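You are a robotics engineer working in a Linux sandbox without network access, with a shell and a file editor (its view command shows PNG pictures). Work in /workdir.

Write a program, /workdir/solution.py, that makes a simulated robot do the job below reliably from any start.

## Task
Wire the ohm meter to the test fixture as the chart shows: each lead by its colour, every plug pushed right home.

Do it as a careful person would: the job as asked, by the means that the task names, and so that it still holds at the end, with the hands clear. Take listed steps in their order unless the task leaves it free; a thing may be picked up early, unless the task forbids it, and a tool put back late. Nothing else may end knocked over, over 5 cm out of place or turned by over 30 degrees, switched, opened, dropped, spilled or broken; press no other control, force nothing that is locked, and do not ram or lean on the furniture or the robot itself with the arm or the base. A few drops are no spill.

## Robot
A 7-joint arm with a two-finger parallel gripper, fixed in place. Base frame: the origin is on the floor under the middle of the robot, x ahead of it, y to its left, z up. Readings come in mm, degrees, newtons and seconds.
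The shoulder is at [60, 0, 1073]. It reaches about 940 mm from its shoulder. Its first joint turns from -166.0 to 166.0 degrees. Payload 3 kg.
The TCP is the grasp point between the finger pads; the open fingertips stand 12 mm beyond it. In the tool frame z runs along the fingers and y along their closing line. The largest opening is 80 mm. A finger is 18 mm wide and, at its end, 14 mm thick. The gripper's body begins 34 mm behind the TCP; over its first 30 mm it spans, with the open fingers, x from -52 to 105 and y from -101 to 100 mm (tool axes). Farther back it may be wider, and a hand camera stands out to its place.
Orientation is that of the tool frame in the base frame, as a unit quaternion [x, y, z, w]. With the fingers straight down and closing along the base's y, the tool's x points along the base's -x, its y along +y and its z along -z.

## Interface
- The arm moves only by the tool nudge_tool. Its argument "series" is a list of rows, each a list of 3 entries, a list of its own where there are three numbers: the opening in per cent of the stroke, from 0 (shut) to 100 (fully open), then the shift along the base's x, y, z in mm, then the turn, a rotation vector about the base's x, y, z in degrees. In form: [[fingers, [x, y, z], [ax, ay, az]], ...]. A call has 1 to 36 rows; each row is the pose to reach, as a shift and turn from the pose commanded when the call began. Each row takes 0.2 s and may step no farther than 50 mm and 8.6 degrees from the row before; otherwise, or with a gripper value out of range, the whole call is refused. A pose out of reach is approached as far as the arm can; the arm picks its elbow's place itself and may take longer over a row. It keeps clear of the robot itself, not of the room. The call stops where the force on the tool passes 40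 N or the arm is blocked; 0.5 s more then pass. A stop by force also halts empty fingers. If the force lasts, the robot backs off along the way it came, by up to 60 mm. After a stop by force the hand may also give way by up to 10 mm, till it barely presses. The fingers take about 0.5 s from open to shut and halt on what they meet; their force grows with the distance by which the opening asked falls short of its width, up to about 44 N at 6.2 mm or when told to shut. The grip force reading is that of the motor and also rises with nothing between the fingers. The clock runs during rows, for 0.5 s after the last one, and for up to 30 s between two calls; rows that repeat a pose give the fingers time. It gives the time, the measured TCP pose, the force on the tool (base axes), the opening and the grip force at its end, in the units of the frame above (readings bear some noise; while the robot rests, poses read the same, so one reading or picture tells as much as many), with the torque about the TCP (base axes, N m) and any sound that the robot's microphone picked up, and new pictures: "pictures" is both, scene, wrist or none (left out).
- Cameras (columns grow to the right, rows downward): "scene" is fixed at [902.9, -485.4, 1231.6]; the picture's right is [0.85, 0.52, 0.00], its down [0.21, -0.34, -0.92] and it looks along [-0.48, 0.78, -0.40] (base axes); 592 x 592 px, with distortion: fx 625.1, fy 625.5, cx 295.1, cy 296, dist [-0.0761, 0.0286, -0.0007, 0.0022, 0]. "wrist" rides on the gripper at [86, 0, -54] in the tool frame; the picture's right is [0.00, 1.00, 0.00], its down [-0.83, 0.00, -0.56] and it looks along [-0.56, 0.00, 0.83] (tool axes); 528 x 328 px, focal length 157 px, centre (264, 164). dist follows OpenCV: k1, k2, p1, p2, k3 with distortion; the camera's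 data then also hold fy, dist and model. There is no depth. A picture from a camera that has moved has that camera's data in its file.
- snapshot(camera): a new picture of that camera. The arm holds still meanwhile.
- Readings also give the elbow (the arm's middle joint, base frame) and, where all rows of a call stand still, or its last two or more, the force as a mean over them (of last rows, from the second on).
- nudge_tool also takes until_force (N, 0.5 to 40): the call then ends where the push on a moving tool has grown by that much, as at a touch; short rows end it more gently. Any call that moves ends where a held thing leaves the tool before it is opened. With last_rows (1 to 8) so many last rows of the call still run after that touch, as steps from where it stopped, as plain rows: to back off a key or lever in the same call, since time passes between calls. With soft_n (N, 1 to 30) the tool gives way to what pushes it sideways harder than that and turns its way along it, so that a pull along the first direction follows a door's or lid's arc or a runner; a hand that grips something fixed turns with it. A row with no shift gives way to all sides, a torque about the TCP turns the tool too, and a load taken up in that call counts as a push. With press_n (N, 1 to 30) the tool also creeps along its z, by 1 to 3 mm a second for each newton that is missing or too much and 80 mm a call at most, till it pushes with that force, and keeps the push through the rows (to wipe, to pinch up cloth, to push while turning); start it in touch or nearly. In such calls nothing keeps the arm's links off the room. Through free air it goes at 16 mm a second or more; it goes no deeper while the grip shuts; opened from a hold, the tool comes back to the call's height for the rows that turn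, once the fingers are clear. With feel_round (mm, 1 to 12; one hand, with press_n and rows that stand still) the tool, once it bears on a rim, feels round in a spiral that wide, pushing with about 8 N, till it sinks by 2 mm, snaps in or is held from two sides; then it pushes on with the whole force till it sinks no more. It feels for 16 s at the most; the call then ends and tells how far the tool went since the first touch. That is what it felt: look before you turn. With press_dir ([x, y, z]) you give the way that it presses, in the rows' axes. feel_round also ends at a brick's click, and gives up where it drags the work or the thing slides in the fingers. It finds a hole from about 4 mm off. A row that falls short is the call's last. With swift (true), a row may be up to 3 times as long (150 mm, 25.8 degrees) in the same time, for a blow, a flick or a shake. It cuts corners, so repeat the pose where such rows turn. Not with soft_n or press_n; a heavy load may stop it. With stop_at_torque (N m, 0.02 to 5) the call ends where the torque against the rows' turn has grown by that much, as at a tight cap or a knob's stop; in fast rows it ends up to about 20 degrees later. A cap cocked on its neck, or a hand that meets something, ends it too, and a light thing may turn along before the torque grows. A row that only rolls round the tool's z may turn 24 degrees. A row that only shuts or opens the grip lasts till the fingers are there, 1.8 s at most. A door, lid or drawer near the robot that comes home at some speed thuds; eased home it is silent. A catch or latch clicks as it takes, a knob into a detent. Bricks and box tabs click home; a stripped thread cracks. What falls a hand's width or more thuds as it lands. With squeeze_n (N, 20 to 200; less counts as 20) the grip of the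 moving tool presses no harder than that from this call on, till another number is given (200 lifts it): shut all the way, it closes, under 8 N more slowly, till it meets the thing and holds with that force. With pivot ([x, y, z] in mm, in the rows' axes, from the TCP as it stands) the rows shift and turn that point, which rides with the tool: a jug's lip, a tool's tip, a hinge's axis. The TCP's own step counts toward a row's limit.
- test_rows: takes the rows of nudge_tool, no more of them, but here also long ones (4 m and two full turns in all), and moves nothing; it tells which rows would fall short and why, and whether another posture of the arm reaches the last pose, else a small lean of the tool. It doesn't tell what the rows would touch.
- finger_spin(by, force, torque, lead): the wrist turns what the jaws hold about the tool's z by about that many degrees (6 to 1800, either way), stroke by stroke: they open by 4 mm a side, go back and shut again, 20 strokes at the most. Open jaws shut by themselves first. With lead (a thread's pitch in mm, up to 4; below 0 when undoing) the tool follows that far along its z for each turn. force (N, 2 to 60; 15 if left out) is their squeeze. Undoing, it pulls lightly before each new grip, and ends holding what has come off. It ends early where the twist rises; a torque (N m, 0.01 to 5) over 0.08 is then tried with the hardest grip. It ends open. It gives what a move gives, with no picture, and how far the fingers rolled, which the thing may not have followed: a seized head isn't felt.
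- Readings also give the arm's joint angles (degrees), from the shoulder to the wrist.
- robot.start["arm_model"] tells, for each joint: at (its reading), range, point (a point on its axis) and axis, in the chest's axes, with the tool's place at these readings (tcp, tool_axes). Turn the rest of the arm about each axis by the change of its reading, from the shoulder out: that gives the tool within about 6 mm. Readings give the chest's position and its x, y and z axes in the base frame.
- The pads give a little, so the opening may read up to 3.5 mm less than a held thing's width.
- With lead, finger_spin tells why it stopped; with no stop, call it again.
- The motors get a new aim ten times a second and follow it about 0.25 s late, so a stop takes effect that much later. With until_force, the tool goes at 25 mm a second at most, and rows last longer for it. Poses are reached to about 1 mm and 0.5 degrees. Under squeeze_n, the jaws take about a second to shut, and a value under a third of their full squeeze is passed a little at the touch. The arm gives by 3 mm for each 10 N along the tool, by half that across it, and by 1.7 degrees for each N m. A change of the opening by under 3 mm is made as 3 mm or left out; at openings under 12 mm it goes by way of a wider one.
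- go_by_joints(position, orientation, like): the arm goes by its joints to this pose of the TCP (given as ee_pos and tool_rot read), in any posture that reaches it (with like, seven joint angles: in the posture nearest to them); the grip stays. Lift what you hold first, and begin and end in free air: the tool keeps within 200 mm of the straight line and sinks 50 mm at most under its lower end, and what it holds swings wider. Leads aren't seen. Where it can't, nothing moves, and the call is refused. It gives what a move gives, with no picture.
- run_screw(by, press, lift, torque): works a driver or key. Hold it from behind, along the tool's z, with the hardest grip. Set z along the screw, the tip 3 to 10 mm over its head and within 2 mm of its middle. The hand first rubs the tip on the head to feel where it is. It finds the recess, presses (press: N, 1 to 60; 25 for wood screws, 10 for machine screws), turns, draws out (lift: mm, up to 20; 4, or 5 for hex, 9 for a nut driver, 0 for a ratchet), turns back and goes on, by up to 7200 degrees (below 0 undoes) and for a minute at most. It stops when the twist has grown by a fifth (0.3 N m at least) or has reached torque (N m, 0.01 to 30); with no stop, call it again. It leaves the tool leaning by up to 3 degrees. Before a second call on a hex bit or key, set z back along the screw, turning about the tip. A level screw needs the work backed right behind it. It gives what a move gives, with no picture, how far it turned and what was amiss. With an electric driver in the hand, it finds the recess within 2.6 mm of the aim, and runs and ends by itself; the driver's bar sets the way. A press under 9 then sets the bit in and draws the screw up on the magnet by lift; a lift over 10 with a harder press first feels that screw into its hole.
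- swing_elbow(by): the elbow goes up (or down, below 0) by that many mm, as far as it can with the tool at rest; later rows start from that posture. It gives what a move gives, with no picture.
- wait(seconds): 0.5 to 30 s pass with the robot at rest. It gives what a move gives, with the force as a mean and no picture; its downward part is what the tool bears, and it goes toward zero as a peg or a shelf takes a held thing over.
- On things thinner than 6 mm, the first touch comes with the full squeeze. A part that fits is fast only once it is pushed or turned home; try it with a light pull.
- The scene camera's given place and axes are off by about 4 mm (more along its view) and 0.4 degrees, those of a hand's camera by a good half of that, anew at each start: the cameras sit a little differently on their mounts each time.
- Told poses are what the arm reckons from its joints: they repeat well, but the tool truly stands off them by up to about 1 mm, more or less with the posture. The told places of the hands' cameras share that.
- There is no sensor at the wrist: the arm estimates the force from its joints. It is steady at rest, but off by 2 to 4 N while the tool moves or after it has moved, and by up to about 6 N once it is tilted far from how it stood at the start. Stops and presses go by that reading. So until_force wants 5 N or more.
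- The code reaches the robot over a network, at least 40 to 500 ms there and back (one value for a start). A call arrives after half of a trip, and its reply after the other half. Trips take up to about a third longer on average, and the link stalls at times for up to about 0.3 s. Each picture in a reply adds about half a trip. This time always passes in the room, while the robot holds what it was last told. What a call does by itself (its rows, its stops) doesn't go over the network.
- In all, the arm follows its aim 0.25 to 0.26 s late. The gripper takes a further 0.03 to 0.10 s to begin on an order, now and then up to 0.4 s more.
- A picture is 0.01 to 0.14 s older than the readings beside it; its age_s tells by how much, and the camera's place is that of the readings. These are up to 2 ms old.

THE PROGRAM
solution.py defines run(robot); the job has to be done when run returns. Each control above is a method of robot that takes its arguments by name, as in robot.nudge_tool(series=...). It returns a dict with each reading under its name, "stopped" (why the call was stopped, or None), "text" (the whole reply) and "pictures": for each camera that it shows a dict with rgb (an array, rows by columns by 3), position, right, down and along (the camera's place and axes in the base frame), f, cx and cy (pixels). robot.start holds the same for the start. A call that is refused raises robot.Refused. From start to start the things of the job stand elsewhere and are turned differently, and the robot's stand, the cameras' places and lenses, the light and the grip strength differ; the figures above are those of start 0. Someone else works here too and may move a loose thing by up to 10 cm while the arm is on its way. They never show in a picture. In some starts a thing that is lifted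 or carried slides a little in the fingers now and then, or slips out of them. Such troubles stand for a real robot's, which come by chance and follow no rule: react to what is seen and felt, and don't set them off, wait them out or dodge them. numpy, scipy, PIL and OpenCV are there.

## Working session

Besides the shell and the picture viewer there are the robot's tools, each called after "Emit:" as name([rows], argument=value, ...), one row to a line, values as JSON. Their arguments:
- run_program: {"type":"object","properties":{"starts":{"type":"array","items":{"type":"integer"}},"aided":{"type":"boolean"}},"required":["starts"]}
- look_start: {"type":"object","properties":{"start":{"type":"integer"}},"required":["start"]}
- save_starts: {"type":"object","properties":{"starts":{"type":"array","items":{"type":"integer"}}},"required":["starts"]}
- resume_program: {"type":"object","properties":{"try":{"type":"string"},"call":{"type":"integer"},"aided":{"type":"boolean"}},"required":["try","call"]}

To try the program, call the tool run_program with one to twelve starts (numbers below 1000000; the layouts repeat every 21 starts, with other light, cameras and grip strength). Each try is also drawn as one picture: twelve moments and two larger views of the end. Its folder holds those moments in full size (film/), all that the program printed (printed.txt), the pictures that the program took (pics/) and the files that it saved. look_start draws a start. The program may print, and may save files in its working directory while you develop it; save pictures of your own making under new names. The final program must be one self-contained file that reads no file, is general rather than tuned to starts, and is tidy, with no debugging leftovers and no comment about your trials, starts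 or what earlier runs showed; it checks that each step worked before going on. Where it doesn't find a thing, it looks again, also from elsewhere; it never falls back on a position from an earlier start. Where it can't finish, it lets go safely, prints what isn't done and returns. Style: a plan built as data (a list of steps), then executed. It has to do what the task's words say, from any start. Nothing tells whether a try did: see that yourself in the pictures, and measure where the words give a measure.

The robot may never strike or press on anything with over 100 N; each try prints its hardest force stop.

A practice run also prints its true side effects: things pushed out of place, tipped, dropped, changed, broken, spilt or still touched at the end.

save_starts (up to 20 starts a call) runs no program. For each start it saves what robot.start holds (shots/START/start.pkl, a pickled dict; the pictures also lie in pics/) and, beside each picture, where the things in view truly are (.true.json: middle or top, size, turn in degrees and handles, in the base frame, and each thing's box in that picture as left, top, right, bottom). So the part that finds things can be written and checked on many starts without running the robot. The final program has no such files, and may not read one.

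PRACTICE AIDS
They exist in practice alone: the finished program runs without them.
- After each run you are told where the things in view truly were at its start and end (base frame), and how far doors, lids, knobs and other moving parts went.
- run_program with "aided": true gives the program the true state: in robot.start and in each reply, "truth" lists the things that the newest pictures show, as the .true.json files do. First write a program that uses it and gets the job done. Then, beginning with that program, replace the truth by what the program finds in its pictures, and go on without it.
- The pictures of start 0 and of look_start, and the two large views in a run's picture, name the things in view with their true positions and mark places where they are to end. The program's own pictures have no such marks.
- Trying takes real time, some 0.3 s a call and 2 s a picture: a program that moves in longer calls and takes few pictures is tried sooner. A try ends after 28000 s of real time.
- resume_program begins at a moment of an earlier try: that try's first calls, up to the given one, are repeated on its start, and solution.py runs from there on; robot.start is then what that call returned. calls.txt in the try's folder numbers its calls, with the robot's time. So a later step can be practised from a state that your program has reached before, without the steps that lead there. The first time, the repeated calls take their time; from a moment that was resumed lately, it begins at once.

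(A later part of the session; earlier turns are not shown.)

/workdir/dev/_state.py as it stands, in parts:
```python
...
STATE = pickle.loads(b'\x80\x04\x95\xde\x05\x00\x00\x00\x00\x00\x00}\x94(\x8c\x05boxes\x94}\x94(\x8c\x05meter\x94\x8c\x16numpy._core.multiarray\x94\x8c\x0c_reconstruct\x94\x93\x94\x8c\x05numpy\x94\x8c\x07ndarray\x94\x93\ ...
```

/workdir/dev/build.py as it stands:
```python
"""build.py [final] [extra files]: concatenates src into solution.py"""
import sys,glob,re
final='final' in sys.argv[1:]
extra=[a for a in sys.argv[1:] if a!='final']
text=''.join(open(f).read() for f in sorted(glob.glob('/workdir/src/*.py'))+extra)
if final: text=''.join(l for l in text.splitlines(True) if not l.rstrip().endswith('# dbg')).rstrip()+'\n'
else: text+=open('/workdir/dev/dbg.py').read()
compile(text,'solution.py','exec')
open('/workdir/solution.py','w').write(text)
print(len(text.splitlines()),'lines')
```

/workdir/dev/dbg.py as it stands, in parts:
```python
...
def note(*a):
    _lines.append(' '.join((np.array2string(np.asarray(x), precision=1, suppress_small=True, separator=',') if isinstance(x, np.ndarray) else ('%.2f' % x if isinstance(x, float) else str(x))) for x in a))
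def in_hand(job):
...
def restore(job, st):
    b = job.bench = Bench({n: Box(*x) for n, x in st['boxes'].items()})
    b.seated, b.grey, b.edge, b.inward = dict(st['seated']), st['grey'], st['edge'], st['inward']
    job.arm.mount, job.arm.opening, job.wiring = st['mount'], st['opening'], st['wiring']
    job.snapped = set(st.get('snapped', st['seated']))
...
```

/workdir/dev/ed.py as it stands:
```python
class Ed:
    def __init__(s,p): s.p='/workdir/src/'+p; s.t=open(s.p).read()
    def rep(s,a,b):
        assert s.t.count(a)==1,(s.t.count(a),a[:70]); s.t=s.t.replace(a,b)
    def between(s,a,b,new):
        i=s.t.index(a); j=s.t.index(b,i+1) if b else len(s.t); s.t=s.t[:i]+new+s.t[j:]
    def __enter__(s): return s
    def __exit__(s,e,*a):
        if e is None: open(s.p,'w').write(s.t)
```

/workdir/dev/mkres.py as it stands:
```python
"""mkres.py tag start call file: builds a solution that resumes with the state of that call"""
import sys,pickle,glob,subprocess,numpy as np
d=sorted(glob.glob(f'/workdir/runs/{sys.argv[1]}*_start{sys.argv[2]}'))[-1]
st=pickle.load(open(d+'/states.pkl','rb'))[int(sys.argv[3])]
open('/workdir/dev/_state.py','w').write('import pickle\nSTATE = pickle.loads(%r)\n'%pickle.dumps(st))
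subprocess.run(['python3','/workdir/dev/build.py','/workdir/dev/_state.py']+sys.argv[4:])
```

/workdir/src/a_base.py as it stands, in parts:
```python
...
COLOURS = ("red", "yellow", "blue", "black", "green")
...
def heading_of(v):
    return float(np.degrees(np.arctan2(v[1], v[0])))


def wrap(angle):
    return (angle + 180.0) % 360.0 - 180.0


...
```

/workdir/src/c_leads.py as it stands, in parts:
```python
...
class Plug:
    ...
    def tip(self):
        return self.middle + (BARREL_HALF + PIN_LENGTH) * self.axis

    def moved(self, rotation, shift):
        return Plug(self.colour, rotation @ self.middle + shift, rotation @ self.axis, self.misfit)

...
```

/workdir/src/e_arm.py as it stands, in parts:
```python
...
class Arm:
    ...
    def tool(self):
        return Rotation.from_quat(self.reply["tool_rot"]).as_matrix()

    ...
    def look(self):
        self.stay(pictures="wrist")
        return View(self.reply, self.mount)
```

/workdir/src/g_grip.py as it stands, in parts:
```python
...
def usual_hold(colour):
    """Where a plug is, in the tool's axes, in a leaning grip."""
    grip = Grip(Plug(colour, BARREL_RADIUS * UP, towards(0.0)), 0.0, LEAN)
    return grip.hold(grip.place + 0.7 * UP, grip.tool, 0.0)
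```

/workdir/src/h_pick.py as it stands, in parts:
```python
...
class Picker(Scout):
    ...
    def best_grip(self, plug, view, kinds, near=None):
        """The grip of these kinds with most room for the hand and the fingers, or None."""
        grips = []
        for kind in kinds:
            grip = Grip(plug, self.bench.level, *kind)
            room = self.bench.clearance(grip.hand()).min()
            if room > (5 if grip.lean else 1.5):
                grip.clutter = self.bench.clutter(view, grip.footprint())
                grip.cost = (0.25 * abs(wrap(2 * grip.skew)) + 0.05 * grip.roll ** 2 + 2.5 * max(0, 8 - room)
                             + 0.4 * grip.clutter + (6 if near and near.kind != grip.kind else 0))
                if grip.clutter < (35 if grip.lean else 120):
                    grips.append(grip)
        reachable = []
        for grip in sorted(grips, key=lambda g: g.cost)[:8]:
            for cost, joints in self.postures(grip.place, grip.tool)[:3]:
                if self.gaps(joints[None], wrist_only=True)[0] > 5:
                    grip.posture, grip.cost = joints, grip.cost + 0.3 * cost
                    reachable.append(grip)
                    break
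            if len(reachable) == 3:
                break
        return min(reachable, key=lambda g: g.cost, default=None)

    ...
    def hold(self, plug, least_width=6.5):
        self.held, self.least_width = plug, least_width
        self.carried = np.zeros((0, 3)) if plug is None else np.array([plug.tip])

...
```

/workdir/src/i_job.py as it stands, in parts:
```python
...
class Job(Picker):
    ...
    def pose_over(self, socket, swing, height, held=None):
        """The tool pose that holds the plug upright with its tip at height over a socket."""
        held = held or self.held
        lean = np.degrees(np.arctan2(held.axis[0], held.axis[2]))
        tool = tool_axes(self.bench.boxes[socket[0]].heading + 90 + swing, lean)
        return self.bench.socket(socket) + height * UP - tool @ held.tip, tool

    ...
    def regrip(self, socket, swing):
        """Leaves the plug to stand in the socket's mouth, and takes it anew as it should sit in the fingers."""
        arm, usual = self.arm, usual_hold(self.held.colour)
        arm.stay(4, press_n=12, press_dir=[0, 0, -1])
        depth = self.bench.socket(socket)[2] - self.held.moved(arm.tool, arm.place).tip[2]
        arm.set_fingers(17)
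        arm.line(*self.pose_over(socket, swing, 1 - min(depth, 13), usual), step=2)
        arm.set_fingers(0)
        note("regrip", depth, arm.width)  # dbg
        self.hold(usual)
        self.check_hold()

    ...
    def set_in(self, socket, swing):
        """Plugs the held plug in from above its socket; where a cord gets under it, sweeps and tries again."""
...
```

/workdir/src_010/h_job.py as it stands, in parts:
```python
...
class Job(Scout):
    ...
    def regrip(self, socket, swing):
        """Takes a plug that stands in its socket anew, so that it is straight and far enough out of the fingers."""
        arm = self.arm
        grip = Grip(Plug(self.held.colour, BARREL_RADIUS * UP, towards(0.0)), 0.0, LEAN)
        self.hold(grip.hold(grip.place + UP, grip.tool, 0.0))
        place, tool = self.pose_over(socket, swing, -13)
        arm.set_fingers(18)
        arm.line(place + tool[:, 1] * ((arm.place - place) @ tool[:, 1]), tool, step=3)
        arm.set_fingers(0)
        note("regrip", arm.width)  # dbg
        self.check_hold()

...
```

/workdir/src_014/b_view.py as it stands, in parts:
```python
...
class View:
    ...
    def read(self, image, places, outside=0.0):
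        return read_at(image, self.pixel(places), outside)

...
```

```bash
cd /workdir && python3 - <<'E'
exec(open('/workdir/dev/ed.py').read())
with Ed('h_pick.py') as e:
    e.rep("if grip.clutter < (35 if grip.lean else 120):","if grip.clutter < (120 if not grip.lean else 35 if near else 70):")
E
cat > dev/x_set.py <<'E'
def resume(robot):
    job = Job(robot); arm = job.arm
    restore(job, STATE); bench = job.bench
    socket = min(((n, i) for n in bench.boxes for i in range(5)), key=lambda s: np.linalg.norm((bench.socket(s) - arm.place)[:2]))
    colour = next(c for c in COLOURS if socket in job.wiring[c])
    arm.opening = 0; job.hold(usual_hold(colour))
    swing = round(wrap(heading_of(arm.tool[:, 2]) - bench.boxes[socket[0]].heading - 90))
    old = job.regrip
    def regrip(*a):
        old(*a); arm.look(); note("after", in_hand(job))
    job.regrip = regrip
    job.set_in(socket, swing)
E
python3 dev/mkres.py 014 2 36 dev/x_set.py
```

```text
1774 lines
```

Emit:
resume_program(try="014_start2", call=65, aided=true)

```text
start 2: the program ran to its end; ended at 127 s after 14 calls; force stops 0; side effects: none; picture: runs/016_start2/film.png
truly, at the start (base frame, mm): red lead middle [208.0, 635.0, 742.0]; red plug middle [324.0, 542.0, 746.0], turned -125.0 degrees; red plug middle [296.0, 514.0, 746.0], turned -131.0 degrees; yellow lead middle [405.0, 282.0, 742.0]; yellow plug middle [288.0, 375.0, 746.0], turned -148.0 degrees; yellow plug middle [317.0, 403.0, 746.0], turned -145.0 degrees; blue lead middle [701.0, 250.0, 742.0]; blue plug middle [602.0, 137.0, 746.0], turned 139.0 degrees; blue plug middle [576.0, 167.0, 746.0], turned 152.0 degrees; black lead middle [109.0, 537.0, 741.0]; black plug middle [251.0, 489.0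, 746.0], turned 63.0 degrees; black plug middle [233.0, 453.0, 746.0], turned 63.0 degrees; green lead middle [535.0, 387.0, 742.0]; green plug middle [392.0, 432.0, 746.0], turned -139.0 degrees; green plug middle [409.0, 468.0, 746.0], turned 77.0 degrees; ohm meter middle [368.0, 686.0, 767.0], turned -45.0 degrees
truly, at the end (base frame, mm): red lead middle [208.0, 635.0, 742.0]; red plug middle [324.0, 542.0, 746.0], turned -125.0 degrees; red plug middle [296.0, 514.0, 746.0], turned -131.0 degrees; yellow lead middle [405.0, 282.0, 742.0]; yellow plug middle [288.0, 375.0, 746.0], turned -148.0 degrees; yellow plug middle [317.0, 403.0, 746.0], turned -145.0 degrees; blue lead middle [701.0, 250.0, 742.0]; blue plug middle [602.0, 137.0, 746.0], turned 139.0 degrees; blue plug middle [576.0, 167.0, 746.0], turned 152.0 degrees; black lead middle [109.0, 537.0, 741.0]; black plug middle [251.0, 489.0, 746.0], turned 63.0 degrees; black plug middle [234.0, 453.0, 746.0], turned 63.0 degrees; green lead middle [442.0, 512.0, 819.0]; green plug middle [278.0, 455.0, 746.0], turned 106.0 degrees; green plug middle [397.0, 602.0, 806.0], turned 39.0 degrees; ohm meter middle [368.0, 686.0, 767.0], turned -45.0 degrees
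```

```bash
cd /workdir && cat runs/016_start2/dbg.txt | cut -c1-150; python3 dev/mkres.py 014 13 234 dev/x_set.py
```

```text
#1
slide 0.10 T(ax-0 tilt8)
enter 2.16 [ -0.2,  3.2,-11.6]  it sank and 
regrip 11.68 11.10 #2
after T(ax-5 tilt2)
push -4.46 14.00 SNAP
end: calls 14 time 127.10 cpu 0.58
1774 lines
```

Emit:
resume_program(try="014_start13", call=266, aided=true)

```text
start 13: the program ran to its end; ended at 547 s after 14 calls; force stops 0; side effects: none; picture: runs/017_start13/film.png
truly, at the start (base frame, mm): red lead middle [176.0, 721.0, 742.0]; red plug middle [302.0, 639.0, 746.0], turned -119.0 degrees; red plug middle [276.0, 609.0, 746.0], turned -125.0 degrees; yellow lead middle [467.0, 407.0, 742.0]; yellow plug middle [321.0, 437.0, 746.0], turned -121.0 degrees; yellow plug middle [334.0, 475.0, 746.0], turned -118.0 degrees; blue lead middle [704.0, 347.0, 743.0]; blue plug middle [614.0, 223.0, 746.0], turned 138.0 degrees; blue plug middle [590.0, 254.0, 746.0], turned -42.0 degrees; black lead middle [97.0, 619.0, 740.0]; black plug middle [241.0, 582.0, 746.0], turned 69.0 degrees; black plug middle [227.0, 545.0, 746.0], turned 69.0 degrees; green lead middle [604.0, 426.0, 744.0]; green plug middle [467.0, 488.0, 746.0], turned -122.0 degrees; green plug middle [489.0, 521.0, 746.0], turned -123.0 degrees
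truly, at the end (base frame, mm): red lead middle [402.0, 688.0, 818.0]; red plug middle [517.0, 603.0, 806.0], turned 52.0 degrees; red plug middle [290.0, 552.0, 748.0], turned 3.0 degrees; yellow lead middle [474.0, 439.0, 742.0]; yellow plug middle [319.0, 438.0, 746.0], turned 118.0 degrees; yellow plug middle [333.0, 475.0, 746.0], turned -101.0 degrees; blue lead middle [532.0, 637.0, 813.0]; blue plug middle [521.0, 477.0, 757.0], turned 165.0 degrees; blue plug middle [401.0, 615.0, 758.0], turned 106.0 degrees; black lead middle [97.0, 619.0, 740.0]; black plug middle [242.0, 582.0, 746.0], turned 68.0 degrees; black plug middle [227.0, 545.0, 746.0], turned 69.0 degrees; green lead middle [544.0, 642.0, 830.0]; green plug middle [544.0, 573.0, 806.0], turned -117.0 degrees; green plug middle [397.0, 673.0, 806.0], turned 36.0 degrees; test fixture middle [572.0, 599.0, 777.0], turned -48.0 degrees
```

```bash
cd /workdir && cat runs/017_start13/dbg.txt | cut -c1-150
```

```text
#1
slide -1.90 T(ax-3 tilt7)
enter 5.41 [ -1. ,  3.1,-13.6]  it sank and 
regrip 13.59 10.90 #2
after T(ax-5 tilt-0)
push -5.01 13.20 SNAP
end: calls 14 time 547.30 cpu 1.40
```

```bash
cd /workdir && python3 - <<'E'
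exec(open('/workdir/dev/ed.py').read())
with Ed('i_job.py') as e:
    e.rep('''        depth = self.bench.socket(socket)[2] - self.held.moved(arm.tool, arm.place).tip[2]
''','')
    e.rep("self.pose_over(socket, swing, 1 - min(depth, 13), usual)","self.pose_over(socket, swing, -7.5, usual)")
    e.rep('note("regrip", depth, arm.width)','note("regrip", arm.width)')
E
python3 dev/build.py
```

```text
1759 lines
```

Emit:
run_program(starts=[7,13], aided=true)

```text
start 7: the program ran to its end; ended at 5144 s after 2474 calls; force stops 6, the hardest at 55 N; side effects: none; picture: runs/018_start7/film.png
truly, at the start (base frame, mm): red lead middle [139.0, 625.0, 742.0]; red plug middle [255.0, 530.0, 746.0], turned -125.0 degrees; red plug middle [226.0, 502.0, 746.0], turned -132.0 degrees; yellow lead middle [471.0, 264.0, 743.0]; yellow plug middle [328.0, 311.0, 746.0], turned -138.0 degrees; yellow plug middle [345.0, 344.0, 746.0], turned 10.0 degrees; blue lead middle [742.0, 193.0, 742.0]; blue plug middle [607.0, 128.0, 746.0], turned 116.0 degrees; blue plug middle [595.0, 166.0, 746.0], turned 129.0 degrees; black lead middle [170.0, 515.0, 742.0]; black plug middle [283.0, 418.0, 746.0], turned -13.0 degrees; black plug middle [254.0, 391.0, 746.0], turned -110.0 degrees; green lead middle [417.0, 348.0, 743.0]; green plug middle [307.0, 450.0, 746.0], turned 40.0 degrees; green plug middle [338.0, 475.0, 746.0], turned 40.0 degrees; ohm meter middle [332.0, 651.0, 767.0], turned -45.0 degrees
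truly, at the end (base frame, mm): red lead middle [445.0, 425.0, 813.0]; red plug middle [473.0, 447.0, 806.0], turned 73.0 degrees; red plug middle [376.0, 368.0, 746.0], turned -139.0 degrees; yellow lead middle [294.0, 497.0, 822.0]; yellow plug middle [437.0, 465.0, 806.0], turned -141.0 degrees; yellow plug middle [263.0, 521.0, 806.0], turned 160.0 degrees; blue lead middle [462.0, 483.0, 829.0]; blue plug middle [300.0, 506.0, 806.0], turned -135.0 degrees; blue plug middle [544.0, 412.0, 806.0], turned -48.0 degrees; black lead middle [452.0, 395.0, 803.0]; black plug middle [580.0, 394.0, 807.0], turned 91.0 degrees; black plug middle [337.0, 490.0, 808.0], turned -47.0 degrees; green lead middle [477.0, 474.0, 816.0]; green plug middle [374.0, 475.0, 806.0], turned 48.0 degrees; green plug middle [508.0, 430.0, 806.0], turned 104.0 degrees; ohm meter middle [314.0, 541.0, 767.0], turned -22.0 degrees
Not done: the red plug is not home in the meter

start 13: the program ran to its end; ended at 1728 s after 766 calls; force stops 0; side effects: none; picture: runs/018_start13/film.png
truly, at the start (base frame, mm): red lead middle [176.0, 721.0, 742.0]; red plug middle [302.0, 639.0, 746.0], turned -119.0 degrees; red plug middle [276.0, 609.0, 746.0], turned -125.0 degrees; yellow lead middle [467.0, 407.0, 742.0]; yellow plug middle [321.0, 437.0, 746.0], turned -121.0 degrees; yellow plug middle [334.0, 475.0, 746.0], turned -118.0 degrees; blue lead middle [704.0, 347.0, 743.0]; blue plug middle [614.0, 223.0, 746.0], turned 138.0 degrees; blue plug middle [590.0, 254.0, 746.0], turned -42.0 degrees; black lead middle [97.0, 619.0, 740.0]; black plug middle [241.0, 582.0, 746.0], turned 69.0 degrees; black plug middle [227.0, 545.0, 746.0], turned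 69.0 degrees; green lead middle [604.0, 426.0, 744.0]; green plug middle [467.0, 488.0, 746.0], turned -122.0 degrees; green plug middle [489.0, 521.0, 746.0], turned -123.0 degrees
truly, at the end (base frame, mm): red lead middle [415.0, 681.0, 823.0]; red plug middle [284.0, 786.0, 806.0], turned 177.0 degrees; red plug middle [517.0, 603.0, 806.0], turned 48.0 degrees; yellow lead middle [400.0, 723.0, 813.0]; yellow plug middle [313.0, 758.0, 806.0], turned -144.0 degrees; yellow plug middle [490.0, 633.0, 806.0], turned 45.0 degrees; blue lead middle [480.0, 682.0, 829.0]; blue plug middle [341.0, 730.0, 806.0], turned 106.0 degrees; blue plug middle [571.0, 544.0, 806.0], turned 48.0 degrees; black lead middle [497.0, 609.0, 832.0]; black plug middle [597.0, 514.0, 806.0], turned 12.0 degrees; black plug middle [369.0, 702.0, 806.0], turned -145.0 degrees; green lead middle [523.0, 672.0, 825.0]; green plug middle [544.0, 574.0, 806.0], turned -161.0 degrees; green plug middle [398.0, 673.0, 806.0], turned -95.0 degrees; ohm meter middle [368.0, 757.0, 767.0], turned -45.0 degrees
All ten plugs are home.
```

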